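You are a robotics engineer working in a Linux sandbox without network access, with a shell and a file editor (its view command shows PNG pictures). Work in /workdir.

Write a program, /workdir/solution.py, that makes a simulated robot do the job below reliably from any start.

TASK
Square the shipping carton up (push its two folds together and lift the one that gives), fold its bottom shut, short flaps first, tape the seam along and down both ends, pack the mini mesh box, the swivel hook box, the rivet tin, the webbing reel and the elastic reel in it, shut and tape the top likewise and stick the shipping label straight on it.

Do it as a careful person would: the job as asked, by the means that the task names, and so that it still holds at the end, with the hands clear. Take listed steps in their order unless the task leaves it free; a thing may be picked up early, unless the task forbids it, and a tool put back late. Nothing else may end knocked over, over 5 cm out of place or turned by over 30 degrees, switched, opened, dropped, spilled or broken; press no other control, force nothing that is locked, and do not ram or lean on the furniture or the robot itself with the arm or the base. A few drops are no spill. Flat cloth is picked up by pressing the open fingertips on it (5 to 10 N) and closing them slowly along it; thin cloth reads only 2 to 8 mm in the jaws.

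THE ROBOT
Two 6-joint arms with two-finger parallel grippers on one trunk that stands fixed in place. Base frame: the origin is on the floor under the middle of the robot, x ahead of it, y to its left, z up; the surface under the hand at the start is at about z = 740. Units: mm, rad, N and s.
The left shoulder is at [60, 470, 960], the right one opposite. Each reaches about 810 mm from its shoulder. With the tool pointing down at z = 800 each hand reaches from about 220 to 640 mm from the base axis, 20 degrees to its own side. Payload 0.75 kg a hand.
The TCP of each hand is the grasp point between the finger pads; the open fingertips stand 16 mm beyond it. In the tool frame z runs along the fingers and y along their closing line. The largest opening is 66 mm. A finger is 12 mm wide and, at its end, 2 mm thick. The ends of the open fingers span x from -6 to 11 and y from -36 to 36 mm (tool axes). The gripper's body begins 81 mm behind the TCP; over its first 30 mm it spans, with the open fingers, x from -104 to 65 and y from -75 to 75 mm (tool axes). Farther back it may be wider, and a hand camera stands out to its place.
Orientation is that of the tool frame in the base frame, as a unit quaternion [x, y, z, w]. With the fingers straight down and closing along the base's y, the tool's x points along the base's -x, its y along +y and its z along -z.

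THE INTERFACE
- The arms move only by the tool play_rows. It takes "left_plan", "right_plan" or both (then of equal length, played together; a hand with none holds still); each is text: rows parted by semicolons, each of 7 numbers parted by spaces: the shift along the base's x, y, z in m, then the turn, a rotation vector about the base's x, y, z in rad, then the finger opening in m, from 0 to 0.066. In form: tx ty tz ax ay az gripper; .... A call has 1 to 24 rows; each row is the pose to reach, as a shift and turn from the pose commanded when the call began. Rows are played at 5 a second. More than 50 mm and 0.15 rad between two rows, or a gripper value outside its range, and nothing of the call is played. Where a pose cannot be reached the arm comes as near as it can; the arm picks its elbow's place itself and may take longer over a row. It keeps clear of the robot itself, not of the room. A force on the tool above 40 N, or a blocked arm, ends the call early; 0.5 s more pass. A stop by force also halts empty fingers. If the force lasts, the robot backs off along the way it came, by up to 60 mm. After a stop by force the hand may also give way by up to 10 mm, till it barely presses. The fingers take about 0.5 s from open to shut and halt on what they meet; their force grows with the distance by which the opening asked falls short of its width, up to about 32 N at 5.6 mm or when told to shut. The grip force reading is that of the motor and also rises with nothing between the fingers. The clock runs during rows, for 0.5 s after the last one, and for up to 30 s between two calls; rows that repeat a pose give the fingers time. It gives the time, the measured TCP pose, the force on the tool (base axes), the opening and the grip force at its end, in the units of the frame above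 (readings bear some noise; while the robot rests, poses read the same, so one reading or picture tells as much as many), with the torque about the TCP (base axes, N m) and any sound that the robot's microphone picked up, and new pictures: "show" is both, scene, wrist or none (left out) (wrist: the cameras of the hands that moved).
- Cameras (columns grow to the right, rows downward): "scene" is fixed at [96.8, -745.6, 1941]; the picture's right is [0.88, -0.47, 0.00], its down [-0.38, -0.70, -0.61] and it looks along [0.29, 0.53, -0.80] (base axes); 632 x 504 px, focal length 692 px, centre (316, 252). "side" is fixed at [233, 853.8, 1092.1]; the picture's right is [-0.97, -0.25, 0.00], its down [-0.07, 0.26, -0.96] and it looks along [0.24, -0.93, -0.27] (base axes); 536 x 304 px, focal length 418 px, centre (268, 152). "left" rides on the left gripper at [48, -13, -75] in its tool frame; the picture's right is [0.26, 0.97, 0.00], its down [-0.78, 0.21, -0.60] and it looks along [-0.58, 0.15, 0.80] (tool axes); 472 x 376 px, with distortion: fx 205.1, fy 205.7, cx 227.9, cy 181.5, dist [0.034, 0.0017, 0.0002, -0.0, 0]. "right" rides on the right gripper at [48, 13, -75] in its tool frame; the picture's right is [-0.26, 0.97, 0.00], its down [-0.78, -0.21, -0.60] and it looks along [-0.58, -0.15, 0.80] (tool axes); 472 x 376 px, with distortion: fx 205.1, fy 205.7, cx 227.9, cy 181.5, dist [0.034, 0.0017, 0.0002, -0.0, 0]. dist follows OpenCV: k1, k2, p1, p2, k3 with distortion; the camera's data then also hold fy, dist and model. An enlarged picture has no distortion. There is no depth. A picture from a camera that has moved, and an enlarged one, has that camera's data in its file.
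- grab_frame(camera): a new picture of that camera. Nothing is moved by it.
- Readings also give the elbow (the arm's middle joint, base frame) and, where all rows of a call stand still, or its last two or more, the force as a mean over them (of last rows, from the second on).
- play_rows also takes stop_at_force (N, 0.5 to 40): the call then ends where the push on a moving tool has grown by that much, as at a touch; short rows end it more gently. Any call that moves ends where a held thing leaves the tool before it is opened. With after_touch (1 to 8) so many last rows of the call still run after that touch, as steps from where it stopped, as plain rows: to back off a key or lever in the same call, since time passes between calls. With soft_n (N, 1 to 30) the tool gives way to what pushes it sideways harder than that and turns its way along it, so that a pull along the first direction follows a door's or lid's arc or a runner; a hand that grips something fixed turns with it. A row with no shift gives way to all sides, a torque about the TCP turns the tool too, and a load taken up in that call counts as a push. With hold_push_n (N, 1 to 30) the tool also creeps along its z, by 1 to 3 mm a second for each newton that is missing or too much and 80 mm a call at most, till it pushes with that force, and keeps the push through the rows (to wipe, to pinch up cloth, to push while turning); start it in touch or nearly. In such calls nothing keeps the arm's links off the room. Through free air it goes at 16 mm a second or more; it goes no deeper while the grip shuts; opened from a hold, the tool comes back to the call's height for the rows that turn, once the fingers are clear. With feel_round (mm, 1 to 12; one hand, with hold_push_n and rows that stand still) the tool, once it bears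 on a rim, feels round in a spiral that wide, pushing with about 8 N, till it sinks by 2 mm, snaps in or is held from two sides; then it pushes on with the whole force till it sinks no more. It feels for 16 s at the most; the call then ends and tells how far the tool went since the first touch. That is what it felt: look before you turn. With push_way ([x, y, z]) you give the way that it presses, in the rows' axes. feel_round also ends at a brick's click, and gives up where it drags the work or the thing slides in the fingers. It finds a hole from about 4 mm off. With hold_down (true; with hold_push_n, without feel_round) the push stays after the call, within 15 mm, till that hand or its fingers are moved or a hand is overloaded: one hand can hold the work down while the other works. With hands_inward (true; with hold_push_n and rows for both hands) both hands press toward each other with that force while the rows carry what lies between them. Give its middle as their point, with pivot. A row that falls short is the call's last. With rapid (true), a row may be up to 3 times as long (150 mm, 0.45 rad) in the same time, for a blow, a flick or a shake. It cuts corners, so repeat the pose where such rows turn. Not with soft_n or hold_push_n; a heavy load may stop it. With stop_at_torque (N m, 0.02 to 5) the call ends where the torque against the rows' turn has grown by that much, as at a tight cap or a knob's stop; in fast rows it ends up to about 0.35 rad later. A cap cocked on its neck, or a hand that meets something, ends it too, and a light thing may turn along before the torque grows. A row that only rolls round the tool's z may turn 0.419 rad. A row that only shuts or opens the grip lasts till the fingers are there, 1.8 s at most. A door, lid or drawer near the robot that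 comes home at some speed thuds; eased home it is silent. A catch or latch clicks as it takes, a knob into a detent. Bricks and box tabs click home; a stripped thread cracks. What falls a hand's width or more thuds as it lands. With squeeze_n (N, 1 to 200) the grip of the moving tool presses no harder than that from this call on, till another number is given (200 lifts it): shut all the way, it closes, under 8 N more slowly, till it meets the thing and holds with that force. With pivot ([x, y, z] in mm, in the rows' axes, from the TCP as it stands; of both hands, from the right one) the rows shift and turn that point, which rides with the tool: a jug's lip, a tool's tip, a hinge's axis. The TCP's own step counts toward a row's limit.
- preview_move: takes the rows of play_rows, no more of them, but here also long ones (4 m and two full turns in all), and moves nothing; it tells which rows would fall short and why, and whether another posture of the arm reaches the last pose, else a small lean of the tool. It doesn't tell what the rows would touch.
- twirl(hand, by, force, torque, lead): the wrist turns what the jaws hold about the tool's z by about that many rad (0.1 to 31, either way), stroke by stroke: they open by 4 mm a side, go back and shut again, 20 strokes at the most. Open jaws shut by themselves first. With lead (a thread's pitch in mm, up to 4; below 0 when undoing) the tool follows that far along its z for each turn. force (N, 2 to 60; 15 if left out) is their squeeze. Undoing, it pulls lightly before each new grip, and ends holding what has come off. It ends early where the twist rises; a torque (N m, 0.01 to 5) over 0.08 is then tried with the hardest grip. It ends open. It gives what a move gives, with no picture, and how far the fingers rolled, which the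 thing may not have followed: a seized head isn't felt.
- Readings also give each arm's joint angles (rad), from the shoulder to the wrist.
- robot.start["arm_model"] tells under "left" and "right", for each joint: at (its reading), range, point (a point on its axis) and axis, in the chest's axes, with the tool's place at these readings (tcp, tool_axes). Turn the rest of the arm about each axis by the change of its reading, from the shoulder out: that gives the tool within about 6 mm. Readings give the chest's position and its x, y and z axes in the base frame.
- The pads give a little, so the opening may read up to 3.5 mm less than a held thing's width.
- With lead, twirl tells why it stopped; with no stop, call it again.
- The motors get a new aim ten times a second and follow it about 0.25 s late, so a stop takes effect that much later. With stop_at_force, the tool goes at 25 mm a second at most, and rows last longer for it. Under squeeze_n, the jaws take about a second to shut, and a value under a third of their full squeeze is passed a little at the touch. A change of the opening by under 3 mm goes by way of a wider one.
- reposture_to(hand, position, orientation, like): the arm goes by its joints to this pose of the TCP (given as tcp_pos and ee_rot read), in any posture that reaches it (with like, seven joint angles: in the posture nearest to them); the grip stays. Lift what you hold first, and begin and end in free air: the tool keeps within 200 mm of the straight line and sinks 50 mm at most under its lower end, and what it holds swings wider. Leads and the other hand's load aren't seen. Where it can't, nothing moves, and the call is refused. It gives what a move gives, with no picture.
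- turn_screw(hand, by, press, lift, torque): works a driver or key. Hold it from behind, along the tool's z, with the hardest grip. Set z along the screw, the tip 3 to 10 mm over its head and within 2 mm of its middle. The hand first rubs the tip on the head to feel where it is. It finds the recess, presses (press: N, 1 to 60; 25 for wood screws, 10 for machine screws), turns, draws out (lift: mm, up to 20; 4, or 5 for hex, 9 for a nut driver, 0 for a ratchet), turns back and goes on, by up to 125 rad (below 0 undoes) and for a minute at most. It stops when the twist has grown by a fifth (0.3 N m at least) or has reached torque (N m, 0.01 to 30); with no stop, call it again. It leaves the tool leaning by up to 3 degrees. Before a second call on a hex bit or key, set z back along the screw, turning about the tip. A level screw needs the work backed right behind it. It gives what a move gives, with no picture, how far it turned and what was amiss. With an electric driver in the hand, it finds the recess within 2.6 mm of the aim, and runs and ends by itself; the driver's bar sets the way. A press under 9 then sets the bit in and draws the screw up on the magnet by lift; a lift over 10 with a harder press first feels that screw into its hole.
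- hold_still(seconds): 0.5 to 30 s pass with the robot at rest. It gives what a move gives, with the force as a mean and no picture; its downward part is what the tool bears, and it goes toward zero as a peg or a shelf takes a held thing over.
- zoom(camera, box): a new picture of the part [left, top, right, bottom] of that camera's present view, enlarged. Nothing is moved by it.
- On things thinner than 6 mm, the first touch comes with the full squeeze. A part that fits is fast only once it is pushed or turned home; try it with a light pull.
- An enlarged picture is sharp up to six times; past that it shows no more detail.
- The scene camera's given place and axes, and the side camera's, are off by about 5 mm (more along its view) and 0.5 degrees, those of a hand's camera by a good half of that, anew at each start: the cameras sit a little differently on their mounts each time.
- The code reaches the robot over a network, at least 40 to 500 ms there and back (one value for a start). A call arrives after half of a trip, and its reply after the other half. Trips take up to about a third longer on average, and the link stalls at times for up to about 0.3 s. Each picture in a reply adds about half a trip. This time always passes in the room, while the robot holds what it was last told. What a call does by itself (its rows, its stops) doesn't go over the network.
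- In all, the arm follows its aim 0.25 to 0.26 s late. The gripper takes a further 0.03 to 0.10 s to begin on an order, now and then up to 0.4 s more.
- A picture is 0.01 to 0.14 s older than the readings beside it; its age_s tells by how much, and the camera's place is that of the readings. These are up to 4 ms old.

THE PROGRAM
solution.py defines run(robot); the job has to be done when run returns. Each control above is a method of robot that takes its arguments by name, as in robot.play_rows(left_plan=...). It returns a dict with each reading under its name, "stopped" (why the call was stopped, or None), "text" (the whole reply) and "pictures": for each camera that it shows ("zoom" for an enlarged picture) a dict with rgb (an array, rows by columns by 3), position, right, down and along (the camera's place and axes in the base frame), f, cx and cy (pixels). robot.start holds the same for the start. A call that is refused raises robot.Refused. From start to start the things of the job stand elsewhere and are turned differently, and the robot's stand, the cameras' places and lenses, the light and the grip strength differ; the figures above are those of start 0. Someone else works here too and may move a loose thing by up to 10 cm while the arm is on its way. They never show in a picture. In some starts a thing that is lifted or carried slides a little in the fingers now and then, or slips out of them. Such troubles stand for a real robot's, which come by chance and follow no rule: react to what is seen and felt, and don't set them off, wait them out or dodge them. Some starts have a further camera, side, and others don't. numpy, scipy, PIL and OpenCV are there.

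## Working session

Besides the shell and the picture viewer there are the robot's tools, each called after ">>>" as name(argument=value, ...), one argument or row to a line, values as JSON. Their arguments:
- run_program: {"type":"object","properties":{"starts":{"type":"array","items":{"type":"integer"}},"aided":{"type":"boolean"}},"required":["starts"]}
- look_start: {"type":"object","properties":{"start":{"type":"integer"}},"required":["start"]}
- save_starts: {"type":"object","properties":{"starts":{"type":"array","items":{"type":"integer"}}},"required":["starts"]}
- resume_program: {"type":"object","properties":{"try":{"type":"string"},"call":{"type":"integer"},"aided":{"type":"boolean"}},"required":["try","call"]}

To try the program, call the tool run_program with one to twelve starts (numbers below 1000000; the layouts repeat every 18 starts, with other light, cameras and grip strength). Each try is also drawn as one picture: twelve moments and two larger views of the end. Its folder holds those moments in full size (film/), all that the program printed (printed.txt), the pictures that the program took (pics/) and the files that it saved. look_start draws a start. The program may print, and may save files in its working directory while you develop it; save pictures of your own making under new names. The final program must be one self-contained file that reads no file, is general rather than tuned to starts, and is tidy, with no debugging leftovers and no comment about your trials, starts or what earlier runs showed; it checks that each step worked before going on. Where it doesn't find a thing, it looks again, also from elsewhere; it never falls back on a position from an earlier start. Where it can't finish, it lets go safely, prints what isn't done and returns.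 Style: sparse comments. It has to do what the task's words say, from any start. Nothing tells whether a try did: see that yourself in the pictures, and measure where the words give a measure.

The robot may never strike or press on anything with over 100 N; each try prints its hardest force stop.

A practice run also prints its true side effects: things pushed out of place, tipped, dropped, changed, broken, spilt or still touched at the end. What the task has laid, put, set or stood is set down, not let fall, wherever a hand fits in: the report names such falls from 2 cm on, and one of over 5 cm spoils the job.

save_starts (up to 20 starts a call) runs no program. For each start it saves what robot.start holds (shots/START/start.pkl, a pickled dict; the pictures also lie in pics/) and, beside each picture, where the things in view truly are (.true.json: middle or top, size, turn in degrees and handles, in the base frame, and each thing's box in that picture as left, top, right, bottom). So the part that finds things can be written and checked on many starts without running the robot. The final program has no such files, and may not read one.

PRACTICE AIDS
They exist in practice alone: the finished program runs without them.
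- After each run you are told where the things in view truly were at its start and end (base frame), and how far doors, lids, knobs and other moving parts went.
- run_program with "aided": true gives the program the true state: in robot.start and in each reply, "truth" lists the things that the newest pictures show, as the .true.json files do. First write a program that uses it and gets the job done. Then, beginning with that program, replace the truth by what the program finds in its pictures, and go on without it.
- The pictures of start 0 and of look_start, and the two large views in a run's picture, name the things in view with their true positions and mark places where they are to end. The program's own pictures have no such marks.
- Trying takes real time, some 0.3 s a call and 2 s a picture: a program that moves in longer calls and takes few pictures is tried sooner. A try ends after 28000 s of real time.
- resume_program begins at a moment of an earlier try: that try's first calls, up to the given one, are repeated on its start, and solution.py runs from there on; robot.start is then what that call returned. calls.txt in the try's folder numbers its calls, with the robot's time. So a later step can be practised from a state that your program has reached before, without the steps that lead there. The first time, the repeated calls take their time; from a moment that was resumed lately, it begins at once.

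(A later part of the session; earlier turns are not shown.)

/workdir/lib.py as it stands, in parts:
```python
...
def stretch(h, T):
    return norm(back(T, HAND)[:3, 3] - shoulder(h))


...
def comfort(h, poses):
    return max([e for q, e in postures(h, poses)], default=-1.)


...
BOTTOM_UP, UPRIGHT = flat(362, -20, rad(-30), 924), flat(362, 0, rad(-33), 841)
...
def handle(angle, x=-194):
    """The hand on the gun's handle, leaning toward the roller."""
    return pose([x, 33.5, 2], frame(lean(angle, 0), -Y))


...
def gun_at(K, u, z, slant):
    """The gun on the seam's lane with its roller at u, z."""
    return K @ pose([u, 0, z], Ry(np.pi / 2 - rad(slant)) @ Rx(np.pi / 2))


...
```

```bash
cd /workdir && sed -n 1,299p src/d_sight.py | sed -n 90,299p; grep -n "def shut_long" -A95 src/f_carton.py
```

```text
    def measure(self, C, edges, reach):
        """For each edge, the picture's nearest line within reach (pixels): its normal, a point and its strength."""
        ends = self.project(C, edges)
        along = ends[:, 1] - ends[:, 0]
        length = norm(along, axis=1) + 1e-6
        normal = along[:, ::-1] * [-1, 1] / length[:, None]
        offsets = np.arange(-reach - 2, reach + 2.01, .5)
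        uv = (ends[:, 0, None, None] + np.linspace(.1, .9, 7)[:, None, None] * along[:, None, None]
              + offsets[:, None] * normal[:, None, None])
        n = normal[:, None, None, None].astype(np.float32)
        profile = norm((sample(self.gx, uv) * n[..., 0] + sample(self.gy, uv) * n[..., 1]).mean(1), axis=2)
        peak = np.pad((profile[:, 1:-1] >= profile[:, 2:]) & (profile[:, 1:-1] >= profile[:, :-2]), ((0, 0), (1, 1)))
        worth = peak * profile / (profile + .08) * np.exp(-.5 * (offsets / reach) ** 2)
        best = worth.argmax(1)
        strength = (profile * peak)[np.arange(len(best)), best]
        mass = np.maximum(profile - .65 * strength[:, None], 0) * (np.abs(offsets - offsets[best, None]) < 1.6) + 1e-9
        points = ends.mean(1) + (mass @ offsets / mass.sum(1))[:, None] * normal
        free = self.look_up(self.masked(1)[None], ends).all(1) & (length > 1.5)
        return normal, points, strength, free


class Belief:
    """A Gaussian over named blocks of numbers."""

    def __init__(self):
        self.x, self.P, self.at = np.zeros(0), np.zeros((0, 0)), {}

    def __getitem__(self, name):
        return self.x[self.at[name]]

    def put(self, name, mean, spread):
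        if len(self.at.get(name, ())) != len(spread):
            self.at[name] = len(self.x) + np.arange(len(spread))
            self.x, self.P = np.pad(self.x, (0, len(spread))), np.pad(self.P, (0, len(spread)))
        i = self.at[name]
        self.x[i], self.P[i], self.P[:, i] = mean, 0, 0
        self.P[i, i] = np.square(spread) + 1e-8


class Eyes(Arms):
    """Finds things by their edges, and with them the errors of the joints' readings and of the cameras' mounts."""

    def __init__(self, robot):
        self.belief, self.base = Belief(), {}
        self.fixed = [c for c in ('scene', 'side') if c in robot.start['pictures']]
        for h in SIDE:
            self.belief.put(h + ' joints', 0, rad([.7, .7, .8, 1.8, 1.8, 1.8, 0, .12, .15, .5, .5, 0]))
            self.belief.put(h, 0, [2, 2, 3.5, *rad([.2] * 3)])
        for camera in self.fixed:
            self.belief.put(camera, 0, [4, 4, 7, *rad([.4] * 3)])
        super().__init__(robot)

    def error(self, h, q):
        offset, softness = self.belief[h + ' joints'].reshape(2, 6)
        return offset + softness * gravity(h, q)

    def expect(self, name, T, spread, extra=()):
        """Begins a thing anew, about this pose; spread: its shifts, its turns and its further numbers."""
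        self.base[name] = T
        self.belief.put(name, np.r_[np.zeros(6), extra], np.r_[spread[:3], rad(spread[3:])])

    def place(self, name, v=None):
        return self.base[name] @ nudge(self.belief[name] if v is None else v)

    def shape(self, name, v=None):
        v = self.belief[name] if v is None else v
        return SHAPES[name](*v[6:]).moved(self.place(name, v))

    def eye(self, view, jitter=np.zeros(6)):
        C = view.pose @ nudge(self.belief[view.camera] + jitter)
        if view.q is None:
            return C
        return fk(view.camera, view.q + self.error(view.camera, view.q)) @ inv(fk(view.camera, view.q)) @ C

    def view(self, camera, picture=None):
        if picture is None:
            picture = self.robot.grab_frame(camera=camera)['pictures'][camera]
        view = View(camera, picture, self.reading(camera) if camera in SIDE else None)
        C = self.eye(view)
        for h in SIDE:
            elbow, wrist, T = links(h, self.q(h))
            for finger in open_fingers(self.width(h)):
                view.cover(C, apply(T, finger), 3 if h == camera else 8)
            if h != camera:
                for part in PALM_PARTS:
                    view.cover(C, apply(T, part), 10)
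                for a, b in itertools.pairwise([shoulder(h) - 100 * Z, shoulder(h), elbow, wrist]):
                    view.cover(C, np.linspace(a, b, 9), 50)
        return view

    def rate(self, name, views, v, moves, step):
        """How well the thing fits the views after each of these moves on the table (x, y, turn)."""
        shape, middle = self.shape(name, v), self.place(name, v)[:3, 3]
        turns = Rotation.from_rotvec(moves[:, 2:] * Z).as_matrix().astype(np.float32)
        total = np.zeros(len(moves))
        for view in views:
            C = self.eye(view)
            edges, count = shape.edges[view.visible(C, shape)][::1 + (step > 8)], len(shape.edges) / (1 + (step > 8))
            reach = int(np.clip(.6 * step * view.f[0] / norm(middle - C[:3, 3]) + .5, 1, 8))
            for i in np.array_split(np.arange(len(moves)), len(moves) // 4000 + 1):
                def seen(P):
                    turned = (P - middle) @ turns[i].transpose(0, 2, 1)
                    return view.project(C, turned + middle + moves[i, None] * [1, 1, 0])

                a, b = seen(edges[:, 0]), seen(edges[:, 1])
                layer = np.round(np.arctan2(b[..., 0] - a[..., 0], a[..., 1] - b[..., 1]) * 8 / np.pi).astype(int) % 8
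                total[i] += view.look_up(view.edge_maps(reach), (a + b) / 2, layer).sum(1) / count
                for colour, P in shape.spots.items():
                    total[i] += view.look_up(view.colour_map(colour), seen(P)).mean(1) / len(shape.spots)
        return total

    def search(self, name, views, span, turn, bias=lambda places: 0):
        """The thing's numbers where it fits best, within span (mm) and turn (degrees) of where it is expected."""
        v, place = self.belief[name], self.place(name)
        radius = norm(self.shape(name).edges[..., :2] - place[:2, 3], axis=2).mean()
        step = np.clip((span * span * max(rad(turn) * radius, 20)) ** (1 / 3) / 14, 3, 14)
        ranges = np.array([span, span, rad(turn)])
        cell = np.array([1, 1, 1 / radius]) * (ranges > 0)
        moves = np.array(list(itertools.product(*[np.linspace(-r, r, 1 + 2 * int(r / (step * c + 1e-9) + .7))
                                                  for r, c in zip(ranges, cell)])))
        while True:
            worth = self.rate(name, views, v, moves, step) + bias(place[:2, 3] + moves[:, :2])
            moves = moves[np.argsort(-worth)[:int(12 * step)]]
            if step < 2.5:
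                break
            step /= 2
            finer = moves[:, None] + lattice([-1] * 3, [1] * 3, 2) * cell * step
            moves = np.unique(finer.reshape(-1, 3).round(4), axis=0)
        T = inv(self.base[name]) @ pose(place[:3, 3] + moves[0] * [1, 1, 0], Rz(moves[0, 2]) @ place[:3, :3])
        return np.r_[T[:3, 3], rotvec(T), v[6:]]

    def scan(self, name, views, v, index, values):
        """The thing's numbers with the value for one of them that fits best."""
        trials = [np.where(np.arange(len(v)) == index, value, v) for value in values]
        return max(trials, key=lambda w: self.rate(name, views, w, np.zeros((1, 3)), 4)[0]
                   - .02 * len(views) * min(abs(w - v)[index], .6) * (index > 6))

    def slopes(self, blocks, function):
        """The indices of these blocks' numbers and the function's slope along each."""
        index, x, now = np.concatenate([self.belief.at[b] for b in blocks]), self.belief.x, function()
        index, slopes = index[self.belief.P[index, index] > 2e-8], []
        for i in index:
            x[i] += 1e-5
            slopes.append((function() - now) / 1e-5)
            x[i] -= 1e-5
        return index, np.array(slopes).reshape(-1, *now.shape)

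    def fit(self, names, views, starts={}, reaches=(5, 3.5, 2.5, 1.5, 1.5)):
        """Corrects the belief by the things' edges; gives for each thing the share of them that was found."""
        belief = self.belief
        prior, firm = belief.x.copy(), inv(belief.P)
        for reach in reaches:
            shapes = {name: self.shape(name) for name in names}
            bends = {name: self.slopes([name], lambda: self.shape(name).edges.mean(1)) for name in names}
            rows = []
            for k, view in enumerate(views):
                C = self.eye(view, belief[k])
                index, sways = self.slopes([k, view.camera] + [view.camera + ' joints'] * (view.q is not None),
                                           lambda: self.eye(view, belief[k]) @ inv(C))
                for name, shape in shapes.items():
                    guess = self.shape(name, starts[view, name]) if (view, name) in starts else shape
                    normal, points, strength, use = view.measure(C, guess.edges, reach)
                    use &= view.visible(C, guess)
                    P = shape.edges.mean(1)
                    at = view.project(C, P)
                    slope = np.stack([((view.project(C, P + e) - at) * normal).sum(1) for e in np.eye(3)], 1)
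                    J = np.zeros((len(P), len(prior)))
                    J[:, index] = -np.einsum('kij,nj,ni->nk', sways[:, :3], np.c_[P, np.ones(len(P))], slope)
                    J[:, bends[name][0]] = np.einsum('kni,ni->nk', bends[name][1], slope)
                    noise = np.hypot(.5, shape.slack * norm(slope, axis=1))
                    owner = np.full(len(P), names.index(name))
                    rows.append(np.c_[((points - at) * normal).sum(1), noise, strength, owner, J][use])
            rows, starts = np.vstack(rows), {}
            (miss, noise, strength, owner), J = rows[:, :4].T, rows[:, 4:]
            trust = weight = strength ** 2 / (strength ** 2 + .025 ** 2) / (2 * noise) ** 2
            for _ in range(5):
                H = firm + J.T @ (J * weight[:, None])
                change = np.linalg.solve(H, J.T @ (weight * miss) + firm @ (prior - belief.x))
                left = np.abs(miss - J @ change)
                weight = trust / (1 + (left / np.maximum(noise, reach / 3)) ** 2)
            belief.x += change
        belief.P = inv(H)
        good = (left < 1.5 * noise) & (strength > .015)
        return {name: good[owner == i].sum() / ((owner == i).sum() + 2) for i, name in enumerate(names)}

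    def attempt(self, names, views, least=.5, **options):
        """A fit that counts only where enough of the edges were found."""
        self.loosen(views)
        before = self.belief.x.copy(), self.belief.P.copy()
        shares = self.fit(names, views, **options)
        change = self.belief.x - before[0]
        if np.median(list(shares.values())) >= least and change @ np.linalg.solve(before[1], change) < 70:
            return shares
        self.belief.x, self.belief.P = before

    def loosen(self, views):
        for k, view in enumerate(views):
            self.belief.put(k, 0, np.array([.7, .7, .7, *rad([.15] * 3)]) * (view.q is not None))

    def sight_fingers(self, h, picture):
        """Takes the camera's seat on the hand from where the open fingers show."""
        view = View(h, picture)
        view.pose = self.mount[h]
        self.expect('fingers', np.eye(4), [0] * 6)
        return self.attempt(['fingers'], [view], .78, starts={(view, 'fingers'): self.search('fingers', [view], 9, 0)},
                            reaches=(8, 6, 4, 3, 2, 1.5, 1.5))

    def locate(self, name, views, span, turn, least=.5):
        """Searches the thing in each view by itself and fits it."""
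        return self.attempt([name], views, least, starts={(v, name): self.search(name, [v], span, turn) for v in views})
447:    def shut_long(self):
448-        """Folds the long flaps down and leaves the left hand on both."""
449-        K, flaps = self.centre_carton()
450-        near, far = min(flaps['near'], 70), min(flaps['far'], 70)
451-        right = [on_flap(K, 'right', a, 62, 30) for a in np.linspace(near - 15, 90, 6)]
452-        left = [on_flap(K, 'left', a, 63, -20, 54) for a in np.linspace(far - 12, 90, 6)]
453-        backing = [on_flap(K, 'left', 0, r, -20, 66) for r in (115, 14)] if far < 40 else [up(left[0], 60)] * 2
454-        ready = dict(left=shift(backing[1], 7 * K[:3, 1]), right=right[0])
455-        self.swing('left', backing[0], backing + left + [beside(K, 35), beside(K, 5)], 66)
456-        self.swing('right', back(right[0], 60), right, 0)
457-        self.move(left=shift(backing[0], 7 * K[:3, 1]))
458-        self.move(**ready, step=25)
459-        self.settle(**ready)
460-        self.move(left=backing[1], press=SIDE)
461-        self.move(right=right[1:], step=10, press=SIDE)
462-        self.move(fr=-5 * Z)
463-        self.move(left=[ready['left'], shift(left[0], 5 * K[:3, 1])], gl=54, step=15)
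464-        self.move(left=left[1:], step=10, press=SIDE)
465-        self.move(fl=-7 * Z)
466-        self.move(right=back(right[-1], 100), fr=0)
467-        K, flaps = self.see_carton(['right'], near=90, far=90)
468-        if min(flaps['near'], flaps['far']) < 68:
469-            raise Failed('the long flaps do not shut')
470-        return K
471-
472-    def carry_carton(self, stops, attitudes):
473-        """Pinches the long walls and takes the carton to the bench through these stops (turn, height)."""
474-        K, shear, last = self.place('carton'), self.belief['carton'][6], len(stops) - 1
475-        plan = [(0, 50, 40), (0, 0, 20), (0, 0, 3), *((i, 0, 0) for i in range(last + 1)),
476-                (last, 0, 25), (last, 100, 45)]
477-
478-        def holding(h, azimuth, tilts, i, z, gap):
479-            (turn, height), t = stops[i], np.clip((i - 1) / (last - 2), 0, 1)
480-            M = blend(K, self.bench, t)
481-            tilt = np.interp(turn, np.linspace(0, 180, len(tilts)), tilts)
482-            return on_wall(h, up(M, height + z - M[2, 3]), gap, shear * (1 - t), tilt, azimuth, turn)
483-
484-        ways = {h: easiest(h, [[holding(h, a, tilts, *p) for p in plan] for a, *tilts in attitudes[h]]) for h in SIDE}
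485-        rows = [dict(zip(ways, poses)) for poses in zip(*ways.values())]
486-        for h, way in ways.items():
487-            self.swing(h, way[0], way[1:], 66 * (h == 'left'))
488-        self.move(**rows[1])
489-        self.settle(**rows[1])
490-        self.move(**rows[2], step=10)
491-        self.clasp(rows[3:4], hold=6)
492-        self.clasp(rows[4:-3], step=25, turn=.14)
493-        self.clasp(rows[-3:-2], step=5)
494-        self.move(**rows[-2], fl=0, fr=0, step=8)
495-        self.move(**rows[-1])
496-
497-    def true_up(self):
498-        """Pinches both long flaps, draws the open carton to the bench and bends it square."""
499-        K, (shear, _, near, _, far, _) = self.place('carton'), self.belief['carton'][6:]
500-        over = -rad(42) if shear > .24 else -.4 * shear
501-        plan = [(K, shear, 0, 65), (K, shear, 0), *((blend(K, self.bench, t), shear * (1 - t), 5) for t in (0, .5, 1)),
502-                *((self.bench, over * t, 5) for t in (.35, .7, 1, .7, .35, 0)),
503-                (self.bench, 0, 0), (self.bench, 0, 0, 65)]
504-
505-        def pinching(h, tilt, M, shear, z, gap=0):
506-            crease = pose(SIDE[h] * (Rz(-shear) @ Y * 87 - 60 * X) + 4 * Z, Rx(far if h == 'left' else -near))
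507-            return up(M @ crease @ tips((62 + gap) * Z, frame(lean(tilt, 90 - 90 * SIDE[h]), SIDE[h] * Y)), z)
508-
509-        ways = {h: easiest(h, [[pinching(h, tilt, *p) for p in plan] for tilt in (20, 10, 30, 0)]) for h in SIDE}
510-        rows = [dict(zip(ways, poses)) for poses in zip(*ways.values())]
511-        for h, way in ways.items():
512-            self.swing(h, way[0], way[1:], 50)
513-        self.settle(**rows[0])
514-        self.move(**rows[1], step=15)
515-        self.settle(**rows[1])
516-        self.move(gl=0, gr=0, hold=4, press=SIDE)
517-        self.move(**together(rows[2:8]), step=10, turn=.06, press=SIDE)
518-        self.wait(9 if shear > .24 else 1)
519-        self.move(**together(rows[8:-1]), step=10, hold=3, press=SIDE)
520-        self.move(gl=40, gr=40, hold=3)
521-        self.move(**rows[-1], step=20)
522-
523-    def centre_carton(self):
524-        """Puts the carton back on the bench where it has strayed; gives what see_carton gives."""
525-        for slack in (1, 1.2, 1.3):
526-            K, (shear, *flaps) = self.place('carton'), self.belief['carton'][6:]
527-            if max(np.divide([*apart(K, self.bench), abs(shear)], [24, .13, .13])) < slack:
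528-                break
529-            if max(flaps[1], flaps[3]) < .15:
530-                self.true_up()
531-            elif abs(shear) < .14:
532-                self.carry_carton([(0, K[2, 3] - 55 + lift) for lift in (0, 10, 10, 10, 10, 7)],
533-                                  dict(left=[(-60, 48), (-90, 48), (-115, 48)],
534-                                       right=[(112, 38), (125, 55), (100, 45), (110, 60)]))
535-            else:
536-                break
537-            self.expect('carton', self.bench, LOOSE + [8] * 6, [0, *flaps])
538-            self.see_carton()
539-        return self.place('carton'), dict(zip(FLAPS, deg(self.belief['carton'][7:])))
540-
541-    def turn_over(self):
542-        self.centre_carton()
```

```bash
cd /workdir && cat mont.py | head -30; ls runs/112_start207/pics | grep -E "^(34[0-9])_"; ls runs/112_start212/pics | grep -E "^(68[0-9])_"; python3 - <<'E'
from PIL import Image
import glob
fs=['runs/112_start207/pics/346_left.png','runs/112_start207/pics/349_right.png','runs/112_start212/pics/685_left.png','runs/112_start212/pics/688_right.png']
ims=[Image.open(f).convert('RGB') for f in fs]
w,h=ims[0].size
M=Image.new('RGB',(2*w,2*h))
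for i,im in enumerate(ims): M.paste(im,((i%2)*w,(i//2)*h))
M=M.resize((int(2*w*1.4),int(2*h*1.4)))
M.save('m.png')
E
cat runs/112_start204/printed.txt; ls runs/112_start204/pics | grep png | tail -30; sed -n 1,98p src/e_find.py | grep -n "def find" -A22
```

```text
import sys,cv2,numpy as np
def mont(files,out,cols=3,scale=1.0,label=True):
    ims=[]
    for f in files:
        im=cv2.imread(f) if isinstance(f,str) else f
        if im is None: continue
        if scale!=1: im=cv2.resize(im,None,fx=scale,fy=scale,interpolation=cv2.INTER_CUBIC if scale>1 else cv2.INTER_AREA)
        if label and isinstance(f,str):
            t='/'.join(f.split('/')[-3:]).replace('pics/','').replace('.png','')
            cv2.putText(im,t,(3,13),0,0.45,(0,0,0),3);cv2.putText(im,t,(3,13),0,0.45,(0,255,255),1)
        ims.append(im)
    H=max(i.shape[0] for i in ims);W=max(i.shape[1] for i in ims)
    cols=min(cols,len(ims));rows=(len(ims)+cols-1)//cols
    o=np.zeros((H*rows,W*cols,3),np.uint8)
    for k,i in enumerate(ims): o[k//cols*H:k//cols*H+i.shape[0],k%cols*W:k%cols*W+i.shape[1]]=i
    cv2.imwrite(out,o)
if __name__=='__main__':
    mont(sys.argv[4:],sys.argv[1],int(sys.argv[2]),float(sys.argv[3]))
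340_right.json
340_right.png
341_left.json
341_left.png
343_right.json
343_right.png
346_left.json
346_left.png
349_right.json
349_right.png
680_left.json
680_left.png
682_right.json
682_right.png
685_left.json
685_left.png
688_right.json
688_right.png
Stopped: the right hand cannot reach [ 462. -329.  891.]. Not done: taping the top, labelling, putting the tray back.
472_left.png
492_left.png
496_left.png
499_left.png
516_left.png
519_left.png
536_left.png
539_left.png
542_right.png
577_left.png
580_right.png
594_left.png
598_right.png
601_left.png
604_right.png
624_right.png
627_right.png
641_left.png
652_left.png
654_left.png
659_left.png
695_right.png
713_right.png
716_left.png
719_right.png
720_left.png
721_right.png
724_left.png
727_right.png
748_right.png
34:    def find(self, name, views, span=130, turn=45, spread=LOOSE, least=.5, bias=lambda places: 0, sweeps=()):
35-        """Takes the thing's place anew from these views, within span (mm) and turn (degrees) of the last."""
36-        T, extra = self.place(name), self.belief[name][6:]
37-        spread = [*spread, *[8] * len(extra)]
38-        self.expect(name, T, spread, extra)
39-        v = self.search(name, views, span, turn, bias) if span else self.belief[name]
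40-        for index, values in SWEEPS.get(name, sweeps):
41-            v = self.scan(name, views, v, index, values)
42-        self.expect(name, self.place(name, v), spread, v[6:])
43-        if self.attempt([name], views, least):
44-            if span:
45-                self.mind(name)
46-            return True
47-        self.expect(name, T, spread, extra)
48-        return False
49-
50-    def seek(self, name, h, looks=LOOKS, **options):
51-        """Finds the thing, looking from one place after another."""
52-        for how in looks:
53-            if self.find(name, [self.look(h, self.middle(name), *how)], **options):
54-                return
55-        raise Failed('the %s is not to be seen' % name)
56-
```

View /workdir/m.png

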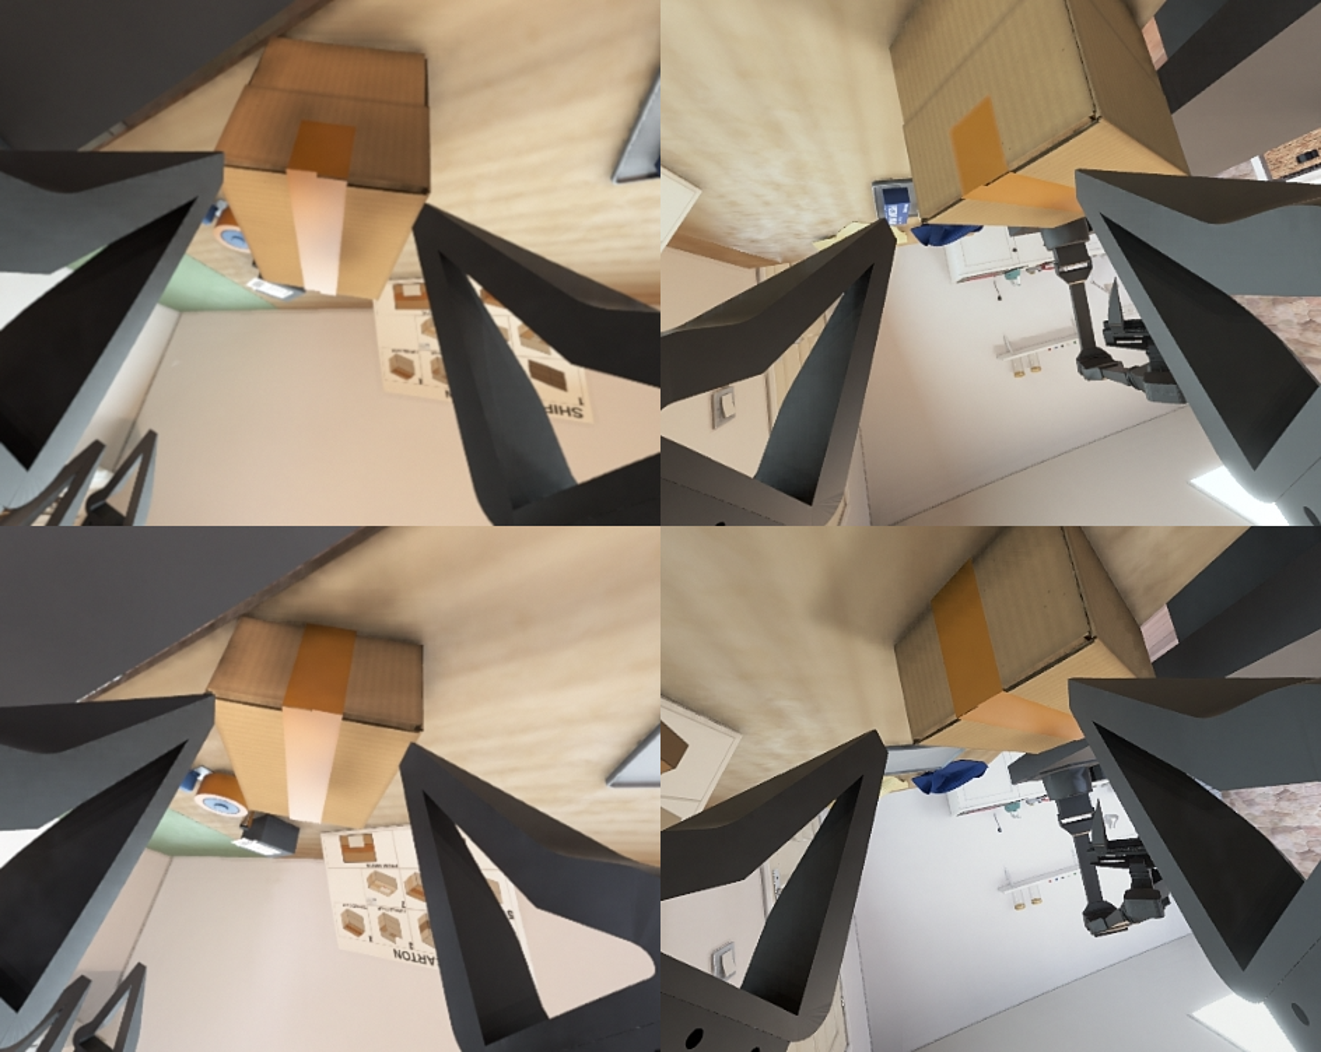

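```bash
cd /workdir && python3 mont.py m.png 2 1.4 runs/112_start204/pics/{641,652,654,659}_left.png; sed -n 640,662p runs/112_start204/calls.txt | cut -c1-200; grep -n "HANDLE\|def handle\|def gun_at\|def grip_angle\|def airway\|def tipped\|def slewed" -A4 src/f_carton.py src/c_shapes.py | head -90
```

```text
640 1382.8 s play_rows
641 1387.3 s play_rows
642 1391.8 s play_rows
643 1393.8 s play_rows
644 1396.3 s play_rows
645 1400.4 s play_rows
646 1404.3 s play_rows
647 1406.0 s play_rows
648 1407.6 s play_rows
649 1409.9 s play_rows
650 1411.2 s play_rows
651 1411.7 s grab_frame
652 1416.8 s play_rows
653 1418.1 s play_rows
654 1418.6 s grab_frame
655 1421.3 s play_rows
656 1422.6 s play_rows
657 1423.0 s grab_frame
658 1427.4 s grab_frame
659 1428.2 s grab_frame
660 1432.6 s play_rows
661 1433.9 s play_rows
662 1434.3 s grab_frame
src/f_carton.py:48:def handle(angle, x=-194):
src/f_carton.py-49-    """The hand on the gun's handle, leaning toward the roller."""
src/f_carton.py-50-    return pose([x, 33.5, 2], frame(lean(angle, 0), -Y))
src/f_carton.py-51-
src/f_carton.py-52-
src/f_carton.py:53:def grip_angle(H):
src/f_carton.py-54-    return deg(np.arctan2(H[0, 2], -H[2, 2]))
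src/f_carton.py-55-
src/f_carton.py-56-
src/f_carton.py:57:def slewed(G, angles=(0, -4, 4, -8, 8, -12, 12, -15, 15)):
src/f_carton.py-58-    """The gun's pose, and the same turned a little about its handle."""
src/f_carton.py:59:    return [G @ HANDLE @ pose(R=Rz(rad(a))) @ inv(HANDLE) for a in angles]
src/f_carton.py-60-
src/f_carton.py-61-
src/f_carton.py:62:def tipped(G, pitch, roll, lift=0):
src/f_carton.py-63-    """The gun that lay at G, tipped up over the end of its roller."""
src/f_carton.py-64-    R = G[:3, :3] @ Ry(rad(pitch)) @ Rx(rad(roll))
src/f_carton.py-65-    return pose(apply(G, -29 * Z) + Z * (12 * norm(R[:2, 2]) + lift) + 29 * R[:, 2], R)
src/f_carton.py-66-
--
src/f_carton.py:68:def gun_at(K, u, z, slant):
src/f_carton.py-69-    """The gun on the seam's lane with its roller at u, z."""
src/f_carton.py-70-    return K @ pose([u, 0, z], Ry(np.pi / 2 - rad(slant)) @ Rx(np.pi / 2))
src/f_carton.py-71-
src/f_carton.py-72-
src/f_carton.py:73:def airway(G, K, side):
src/f_carton.py-74-    """The gun's way from its roller's end to the far end of the carton, turning one way round or the other."""
src/f_carton.py-75-    end = gun_at(K, 230, BOTTOM_UP[2, 3] - K[2, 3], 10)
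src/f_carton.py-76-    way = [tipped(G, 52, 10 * side), tipped(G, 62, 30 * side, 5), shift(tipped(G, 68, 60 * side, 70), -50 * X)]
src/f_carton.py-77-    if side < 0:
--
src/c_shapes.py:109:    return Shape(edges, spots, slack=[1, 3, 3, .6, .6, .6, 1.5, 1.5, 1.5]).moved(inv(HANDLE))
src/c_shapes.py-110-
src/c_shapes.py-111-
src/c_shapes.py-112-def gun_from(top):
src/c_shapes.py-113-    """The tape gun with this side on top, from its roller."""
--
src/c_shapes.py:135:HANDLE = pose([-205, 35, 0])
src/c_shapes.py-136-# the gun's pose in each way that it can lie, from the point on the table under its roll
src/c_shapes.py-137-LIES = {name: pose(height * Z, R) @ pose([106.8, -58.5, 0]) for name, height, R in (
src/c_shapes.py-138-    ('hub up', 29, np.eye(3)), ('plate up', 29, Rx(np.pi)),
src/c_shapes.py-139-    ('roll down', 54, Ry(rad(-20.7)) @ Rx(-np.pi / 2)), ('nose down', 54, Ry(rad(48.6)) @ Rx(-np.pi / 2)),
```

View /workdir/m.png

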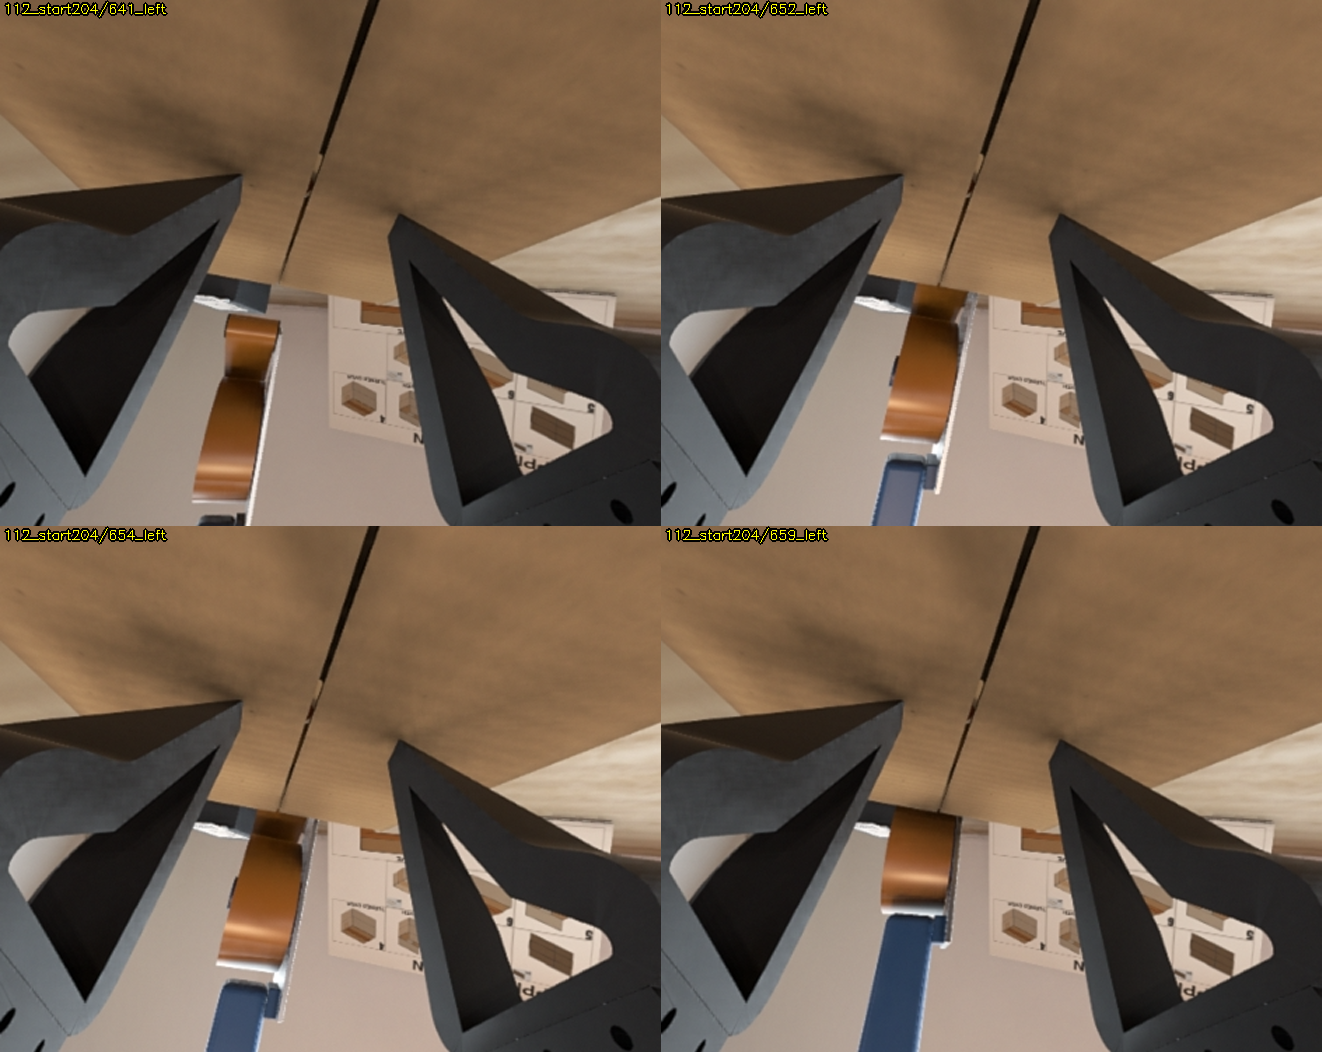

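```bash
cd /workdir && sed -n 1,100p src/f_carton.py; sed -n 92,133p src/c_shapes.py; sed -n 215,268p src/h_pack.py; grep -n "def drawn_in" -A8 src/a_geom.py
```

```text
# ---------------------------------------------------------------- the job

BOTTOM_UP, UPRIGHT = flat(362, -20, rad(-30), 924), flat(362, 0, rad(-33), 841)
# width, height, depth of the grip, tilt of the hand, and the place in the carton: along, across, floor
PACKING = {'swivel hook box': (48, 26, 18, 8, -26, -10, 748), 'rivet tin': (52, 24, 17, 8, 26, -10, 748),
           'mini mesh box': (52, 36, 22, 4, 0, 0, 744), 'webbing reel': (56, 30, 20, 8, 0, -31, 780),
           'elastic reel': (52, 42, 20, 0, 0, 31, 780)}
FLAPS = ('left', 'near', 'right', 'far')


def together(rows):
    """Turns a list of moves into one move along all of them."""
    return {key: [row[key] for row in rows] for key in rows[0]}


def corner(h, tilt, u, z):
    """The hand leaning outward, with the inner corner of its fingertips at u, z."""
    R = frame(lean(tilt, 90 - 90 * SIDE[h]), SIDE[h] * Y)
    return tips([u, 0, z] + 5 * R[:, 0], R)


def poke(K, h, x, z, y):
    """The shut hand at its short flap, x inward of the crease, leaning clear of the long flaps."""
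    return K @ tips([-SIDE[h] * (122 - x), y, z], Rx(rad(20)) @ frame(lean(8, 90 - 90 * SIDE[h]), -X))


def on_wall(h, M, gap, shear, tilt, azimuth, turn):
    """The hand on its long wall at M; the left one turns the carton about the right one's fingertips."""
    closing = np.cross(Y, lean(48, azimuth)) if h == 'left' else Rz(rad(azimuth)) @ Y
    R = Ry(-rad(turn) * (h == 'left')) @ frame(lean(tilt, azimuth), closing)
    return M @ touch(SIDE[h] * (Rz(-shear) @ Y * 87 + (2 + gap) * Y), SIDE[h] * Y, R[:, 2], R[:, 1])


def on_flap(K, h, angle, r, u, opening=0):
    """The hand outside its long flap, r from the crease; open fingers straddle the flap."""
    normal = Rx(SIDE[h] * rad(angle)) @ Y * SIDE[h]
    p = [u, SIDE[h] * (87 - r * np.sin(rad(angle))) - opening / 2, 4 + r * np.cos(rad(angle))] + 2 * normal
    return K @ (touch(p, normal, lean(33, 0), Y) if h == 'left' else touch(p, normal, lean(42, 127), X))


def beside(K, z):
    """The left hand on the far flap, out of the tape gun's lane."""
    return K @ touch([10, 58, z], Z, lean(38, -80), Rz(rad(-80)) @ Y)


def handle(angle, x=-194):
    """The hand on the gun's handle, leaning toward the roller."""
    return pose([x, 33.5, 2], frame(lean(angle, 0), -Y))


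def grip_angle(H):
    return deg(np.arctan2(H[0, 2], -H[2, 2]))


def slewed(G, angles=(0, -4, 4, -8, 8, -12, 12, -15, 15)):
    """The gun's pose, and the same turned a little about its handle."""
    return [G @ HANDLE @ pose(R=Rz(rad(a))) @ inv(HANDLE) for a in angles]


def tipped(G, pitch, roll, lift=0):
    """The gun that lay at G, tipped up over the end of its roller."""
    R = G[:3, :3] @ Ry(rad(pitch)) @ Rx(rad(roll))
    return pose(apply(G, -29 * Z) + Z * (12 * norm(R[:2, 2]) + lift) + 29 * R[:, 2], R)


def gun_at(K, u, z, slant):
    """The gun on the seam's lane with its roller at u, z."""
    return K @ pose([u, 0, z], Ry(np.pi / 2 - rad(slant)) @ Rx(np.pi / 2))


def airway(G, K, side):
    """The gun's way from its roller's end to the far end of the carton, turning one way round or the other."""
    end = gun_at(K, 230, BOTTOM_UP[2, 3] - K[2, 3], 10)
    way = [tipped(G, 52, 10 * side), tipped(G, 62, 30 * side, 5), shift(tipped(G, 68, 60 * side, 70), -50 * X)]
    if side < 0:
        way += [pose(blend(shift(way[2], [-40, 0, 40]), end, t)[:3, 3], Rz(turn) @ end[:3, :3])
                for t, turn in ((.3, -1.8), (.7, -.9))]
    return way + [end]


def within_reach(p, azimuth, tilt):
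    """The left hand over p, tilted toward its camera's azimuth, and rolled as far as the arm's reach needs."""
    R = Rz(azimuth) @ frame(lean(tilt, 180), -Y)
    way = np.sign((shoulder('left') - p) @ R[:, 1])
    options = [tips(p, R @ Rx(way * rad(roll))) for roll in range(0, 40, 2)]
    return min(options, key=lambda T: max(stretch('left', T), 560))


def loose_item(name):
    return [30, 30, 1.5, 0, 0, 10 * ('box' in name)]


def pinch(skew):
    """The hand on the label, from the point that it pinches."""
    return tips([0, 0, 0], frame(lean(50, 0), -lean(140, 0)) @ Ry(rad(skew)))


class Job(Finder):
    edges = [line([-121, -128, 7], [-121, 128, 7], gap=25), line([291, -130, 12], [291, 130, 12], gap=25)]
    for s in (1, -1):
        edges += [line([-115, s * 132, 8], [42, s * 132, 14], gap=25),
                  line([55, s * 136, 14], [285, s * 136, 14], gap=25)]
        edges += [line([u, s * 52, 14], [u, s * 128, 14], gap=20) for u in (46, 50.5)]
    card = lattice([-105, -120, 12], [275, 120, 12], 100)[::2]
    return Shape([risen(e) for e in edges], dict(card=risen(card)), slack=1.5)


def gun_front():
    """The tape gun as it shows from ahead, from the place where it is held."""
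    edges = [line([x, y, -z], [x, y, z], gap=6) for x, y, z in ((12.3, -2, 21), (-152, 29, 21), (-170, 36, 12))]
    for z in (24.5, -24.5):
        edges += [circle(53.8, z, -106.8, 58.5, 9, (200, 350)), line([-11, -6, z], [-40, 48, z]),
                  line([-11, -9, z], [9, -9, z])]
    middle = np.vstack([circle(53.8, 0, -106.8, 58.5, 4, (222, 330))[:, 0], [[-20, 11, 0], [2, -12, 0], [7, -10, 0]]])
    spots = dict(orange=np.vstack([middle + 17 * Z, middle - 17 * Z]), blue=[[-176, 24, 8], [-176, 24, -8]])
    return Shape(edges, spots, slack=[1, 3, 3, .6, .6, .6, 1.5, 1.5, 1.5]).moved(inv(HANDLE))


def gun_from(top):
    """The tape gun with this side on top, from its roller."""
    def roll(r, z, n, arc=(0, 360)):
        return circle(r, z, -106.8, 58.5, n, arc)

    if top[2]:
        z = top[2]
        edges = [line([-285, y, 16 * z], [-175, y, 16 * z], gap=25) for y in (24, 43)]
        blue = [[-107, 82, 25 * z]] + [[x, 33, 17 * z] for x in (-200, -240, -280)]
        if z > 0:
            return Shape([roll(53.8, 25, 20), roll(37, 25, 16), circle(12.3, 25, n=8), *edges], slack=[.6, .6, 1, 3, 3],
                         spots=dict(blue=blue + [[-107, 35, 25]], orange=roll(46, 25, 8)[:, 0], dark=[0, 0, 25]))
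        plate = [(x, y, -29) for x, y in ((12, 2), (-67, 73), (-174, 73), (-174, 18), (-65, 8), (5, -10))]
        spots = dict(blue=blue, orange=roll(46, -25, 4, (35, 170))[:, 0], steel=[[-150, 45, -29], [-60, 35, -29]])
        return Shape([line(*plate), roll(53.8, -25, 8, (25, 155)), roll(37, -25, 4, (35, 145)), *edges], spots,
                     slack=[2, 2, 2, 3, 3])
    middle, y = deg(np.arctan2(top[1], top[0])), 33.5 + 11 * np.sign(top[1])
    edges = [e for z in (1, -1) for e in (roll(53.8, 25 * z, 8, (middle - 70, middle + 70)),
                                          line([-290, y, 15 * z], [-180, y, 15 * z], gap=20))]
    return Shape(edges + [line([12, 0, -22], [12, 0, 22])], slack=2, spots=dict(
        blue=[[x, y, 0] for x in (-195, -225, -255, -285)], orange=roll(53.8, 0, 5, (middle - 50, middle + 75))[:, 0]))

            self.seek('label', 'right', span=40)
            if not close(S, self.place('label'), 30, rad(8)):
                raise Failed('the label is not straight')

    def take_label(self, later):
        """Pinches the label's free end; gives how the hand holds it."""
        def path(skew):
            L = self.place('label')
            T = L @ pose([-41, 0, -3]) @ pinch(skew)
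            peeling = [shift(T, x * L[:3, 0] + z * Z) for x, z in ((-5, 20), (10, 55), (20, 130))]
            return [up(back(T, 60), 80), back(T, 40), T, *peeling]

        def worth(skew):
            room = min(clearance(apply(T, PALM), self.obstacles['gun']) for T in path(skew))
            easy = min(comfort('right', path(skew)), comfort('right', later(pinch(skew))), .2)
            return easy + min(room - 6, 0) / 50 - abs(skew) / 1000

        self.seek('label', 'right', [(10, 50, 260, 0), *LOOKS])
        skew = max(range(-45, 46, 5), key=worth)
        way = path(skew)
        self.swing('right', way[0], way[1:])
        self.move(right=way[1], gr=30)
        self.settle(right=way[1])
        self.move(right=way[2], step=10)
        self.settle(right=way[2])
        self.move(gr=0, hold=5, press=SIDE)
        self.move(right=way[3:], step=8)
        return pinch(skew)

    def see_label(self, L):
        """How the label in the hand is shifted and turned from the pose L; None where the hand is empty."""
        for how in ((-50, 50, 260, 0), (-80, 45, 280, 0)):
            view = self.look('left', apply(L, 43 * X), *how)
            self.expect('held label', L, [0] * 6)
            if self.find('held label', [view], 0, spread=[5, 5, 3, 3, 3, 5], least=.55):
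                D = inv(L) @ self.place('held label')
                return flat(*D[:2, 3], heading(D), 0)

    # ------------------------------------------------------------ ending

    def leave(self, h):
        """Sets down what the hand holds and takes it out of the way."""
        self.rest()
        name = self.holding.get(h, [None])[0]
        if name == 'tape gun':
            self.lay_gun(self.place('carton'))
        elif name in KIT:
            self.move(left=up(self.goal[h], max(970 - self.goal[h][2, 3], 0)))
            self.swing(h, up(self.picked, 110), [self.picked])
            self.move(left=up(self.picked, 14), step=18)
            self.set_down()
        self.go(h, grip=66, hold=2, squeeze_n=200)
        self.go(h, up(back(self.goal[h], 30), 50 * (self.goal[h][2, 3] < 1000)), step=20)
        self.park(h)
178:def drawn_in(h, T, reach=590):
179-    """The pose, brought a little nearer where the arm would be all but straight."""
180-    arm = back(T, HAND)[:3, 3] - shoulder(h)
181-    return shift(T, -unit(arm) * np.clip(norm(arm) - reach, 0, 30))
182-
183-
184-def ease(h, q):
185-    """How far a posture is from the joint limits, full stretch and a straight wrist (rad)."""
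186-    if q is None:
```

```bash
cd /workdir && grep -h "gun True" runs/110_start19[0-5]/log.txt | head -20; grep -h "carton" runs/110_start190/log.txt | head -30
```

```text
473    gun True H[-201.   32.   -4.] a37 reach 536
1075    gun True H[-202.   33.   -3.] a36 reach 558
503    gun True H[-204.   33.    2.] a38 reach 556
1191    gun True H[-198.   32.    0.] a36 reach 530
491    gun True H[-199.   33.   -2.] a38 reach 540
1122    gun True H[-203.   33.   -1.] a39 reach 558
456    gun True H[-196.   33.   -2.] a37 reach 540
494    gun True H[-203.   32.   -3.] a44 reach 600
563    gun True H[-199.   33.   -2.] a42 reach 587
1312    gun True H[-203.   33.    2.] a46 reach 589
455    gun True H[-198.   33.    1.] a37 reach 563
1046    gun True H[-196.   33.   -1.] a38 reach 560
238 !! miss 1 carton share 0.63 | stand:1414 see_carton:1430 _found:2287
238 !! miss 2 carton share 0.54 | see_carton:1431 seek_carton:1440 _found:2287
238       carton [373.   2.] -16 sh 27 [-0.  0. -0.  0.] | stand:1414
282       carton [359. -21.] -30 sh -1 [-0.  1. -0. -1.] | centre_carton:1627
355       carton [362. -16.] -31 sh 2 [86.  1. 87. -3.] | fold_short:1462
401       carton [365. -25.] -31 sh 1 [87. 23. 87. 15.] | check_long:1533
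406       carton [365. -25.] -32 sh 1 [87. 23. 87. 15.] | check_long:1533
443       carton [367. -20.] -30 sh 2 [87. 90. 87. 93.] | shut_long:1556
572       carton [366. -16.] -30 sh 2 [87. 84. 87. 88.] | see_tape:1711
623       carton [346.  -7.] -35 sh -2 [-1.  1.  0.  1.] | turn_over:1637
682       carton [345.  -6.] -35 sh -2 [ -0. -45.   1. -44.] | spread_long:1675
890       carton [344.  -6.] -35 sh -2 [ -0. -42.   1. -44.] | pack:2015
964       carton [348.  -4.] -35 sh -2 [ 85. -42.  87. -44.] | fold_short:1462
1005       carton [347.  -7.] -36 sh -1 [84. 33. 88. 11.] | check_long:1533
1010       carton [347.  -7.] -36 sh -1 [85. 33. 88. 11.] | check_long:1533
1046       carton [348.  -7.] -35 sh 1 [85. 89. 88. 89.] | shut_long:1556
1173       carton [347.  -4.] -35 sh -0 [85. 92. 88. 92.] | see_tape:1711
```

```bash
cd /workdir && python3 - <<'E'
from lib import *
for name,K in (('bottom',BOTTOM_UP),('top',UPRIGHT)):
  for a in (30,37,45):
    for s in (0,16,32,48,64):
        H=handle(a,-203-s)
        print(name,a,s,[int(stretch('right',gun_at(K,*st)@H)) for st in ((175,60,-8),(205,28,0),(139,46,-8),(104,16,0),(0,15.5,5),(-55,15.5,15),(-120,15.5,35),(-140,-8,48),(-136,-51,48),(-165,45,8))], [round(comfort('right',[gun_at(K,*st)@H]),2) for st in ((175,60,-8),(205,28,0),(139,46,-8))])
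E
grep -n "def steps" -A30 src/f_carton.py; grep -n "def noting" -B2 -A10 src/f_carton.py; grep -n "class Slipped" -B5 -A3 src/a_geom.py
```

```text
bottom 30 0 [563, 544, 538, 493, 465, 465, 497, 510, 494, 500] [np.float64(0.55), np.float64(0.71), np.float64(0.75)]
bottom 30 16 [574, 553, 548, 503, 474, 475, 508, 522, 505, 511] [np.float64(0.45), np.float64(0.64), np.float64(0.68)]
bottom 30 32 [584, 562, 558, 512, 484, 485, 519, 533, 515, 522] [np.float64(0.33), np.float64(0.56), np.float64(0.59)]
bottom 30 48 [595, 571, 569, 522, 495, 496, 530, 545, 526, 533] [np.float64(0.17), np.float64(0.47), np.float64(0.5)]
bottom 30 64 [606, 581, 580, 533, 506, 507, 542, 556, 538, 545] [-1.0, np.float64(0.37), np.float64(0.38)]
bottom 37 0 [585, 564, 560, 515, 487, 488, 520, 534, 517, 524] [np.float64(0.32), np.float64(0.54), np.float64(0.58)]
bottom 37 16 [595, 573, 570, 525, 497, 498, 532, 545, 528, 535] [np.float64(0.16), np.float64(0.46), np.float64(0.49)]
bottom 37 32 [606, 583, 581, 535, 508, 509, 543, 557, 539, 546] [-1.0, np.float64(0.35), np.float64(0.37)]
bottom 37 48 [617, 592, 592, 545, 518, 520, 554, 568, 550, 557] [-1.0, np.float64(0.22), np.float64(0.23)]
bottom 37 64 [628, 602, 603, 555, 529, 531, 566, 580, 561, 568] [-1.0, np.float64(0.01), np.float64(-0.01)]
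bottom 45 0 [611, 588, 586, 541, 515, 516, 548, 562, 545, 551] [-1.0, np.float64(0.28), np.float64(0.31)]
bottom 45 16 [621, 598, 596, 551, 525, 526, 559, 573, 555, 562] [-1.0, np.float64(0.12), np.float64(0.15)]
bottom 45 32 [632, 607, 607, 561, 535, 537, 571, 584, 566, 573] [-1.0, -1.0, -1.0]
bottom 45 48 [643, 617, 618, 571, 546, 548, 582, 596, 577, 584] [-1.0, -1.0, -1.0]
bottom 45 64 [654, 627, 629, 582, 557, 559, 594, 608, 589, 596] [-1.0, -1.0, -1.0]
top 30 0 [514, 497, 491, 452, 433, 443, 496, 525, 516, 481] [np.float64(0.6), np.float64(0.47), np.float64(0.5)]
top 30 16 [522, 504, 499, 460, 440, 451, 505, 535, 525, 489] [np.float64(0.64), np.float64(0.5), np.float64(0.54)]
top 30 32 [531, 512, 508, 468, 448, 460, 515, 546, 535, 498] [np.float64(0.68), np.float64(0.54), np.float64(0.58)]
top 30 48 [540, 519, 517, 476, 457, 469, 525, 556, 545, 508] [np.float64(0.72), np.float64(0.58), np.float64(0.62)]
top 30 64 [550, 528, 526, 484, 466, 478, 536, 567, 555, 517] [np.float64(0.66), np.float64(0.62), np.float64(0.66)]
top 37 0 [534, 516, 512, 473, 454, 465, 518, 548, 538, 502] [np.float64(0.74), np.float64(0.59), np.float64(0.64)]
top 37 16 [543, 524, 520, 481, 462, 473, 528, 558, 547, 511] [np.float64(0.71), np.float64(0.63), np.float64(0.68)]
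top 37 32 [552, 532, 529, 489, 470, 482, 538, 568, 557, 520] [np.float64(0.64), np.float64(0.68), np.float64(0.73)]
top 37 48 [562, 540, 539, 497, 479, 491, 548, 579, 567, 530] [np.float64(0.56), np.float64(0.72), np.float64(0.75)]
top 37 64 [572, 548, 548, 506, 488, 501, 559, 590, 577, 540] [np.float64(0.47), np.float64(0.68), np.float64(0.68)]
top 45 0 [559, 540, 537, 498, 480, 492, 545, 574, 564, 528] [np.float64(0.58), np.float64(0.74), np.float64(0.76)]
top 45 16 [569, 548, 546, 506, 489, 500, 555, 585, 573, 537] [np.float64(0.5), np.float64(0.68), np.float64(0.69)]
top 45 32 [578, 556, 555, 515, 497, 509, 565, 595, 583, 547] [np.float64(0.41), np.float64(0.61), np.float64(0.62)]
top 45 48 [587, 564, 565, 523, 506, 518, 575, 606, 593, 556] [np.float64(0.29), np.float64(0.54), np.float64(0.54)]
top 45 64 [597, 573, 574, 532, 515, 528, 586, 617, 604, 566] [np.float64(0.13), np.float64(0.46), np.float64(0.44)]
114:    def steps(self):
115-        return [('finding the things', self.survey),
116-                ('making room', self.make_room),
117-                ('squaring the carton', self.square),
118-                ('standing it on end', self.stand),
119-                ('folding the short bottom flaps', self.fold_short),
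120-                ('folding the long bottom flaps', self.crack_long),
121-                ('taping the bottom', self.seal),
122-                ('turning the carton over', self.turn_over),
123-                ('spreading the long top flaps', self.spread_long),
124-                ('packing', self.pack),
125-                ('folding the short top flaps', self.fold_short),
126-                ('folding the long top flaps', self.gather_long),
127-                ('taping the top', self.seal),
128-                ('labelling', self.label),
129-                ('putting the tray back', self.return_tray)]
130-
131-    def survey(self):
132-        for h in SIDE:
133-            self.sight_fingers(h, self.robot.start['pictures'][h])
134-        self.obstacles['unseen'] = pose([500, 0, 0]), [400, 900, 835]
135-        self.swing('right', self.viewpoint('right', np.array([480, -350, 770]), 10, 70, 440))
136-        self.discover('kit', 'left', flat(530, 350, 0), 230, 180,
137-                      [('left', how) for how in ((-75, 50, 300, 40), (60, 50, 300, 0), (-10, 80, 280, -60))])
138-        self.discover('gun', 'right', flat(550, -420, 0, 769), 200, 60,
139-                      [('right', how) for how in ((75, 55, 300, -40), (-55, 55, 300, 0), (10, 85, 280, 60))])
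140-        self.discover('label', 'right', flat(660, -370, 0, 815), 160, 60, [('right', (10, 50, 260, 0))])
141-        self.discover('flat carton', 'left', flat(410, 40, rad(-95)), 170, 40,
142-                      [('left', (-80, 55, 380, 0)), ('right', (80, 55, 380, 0)), ('right', (50, 65, 400, -50))])
143-        for camera in self.fixed:
144-            self.locate('flat carton', [self.view(camera)], 20, 3)
105-
106-    @contextlib.contextmanager
107:    def noting(self):
108-        """Notes a failure that need not stop the rest of the job."""
109-        try:
110-            yield
111-        except Failed as trouble:
112-            self.faults.append(str(trouble))
113-
114-    def steps(self):
115-        return [('finding the things', self.survey),
116-                ('making room', self.make_room),
117-                ('squaring the carton', self.square),
17-
18-class Failed(Exception):
19-    pass
20-
21-
22:class Slipped(Failed):
23-    pass
24-
25-
```

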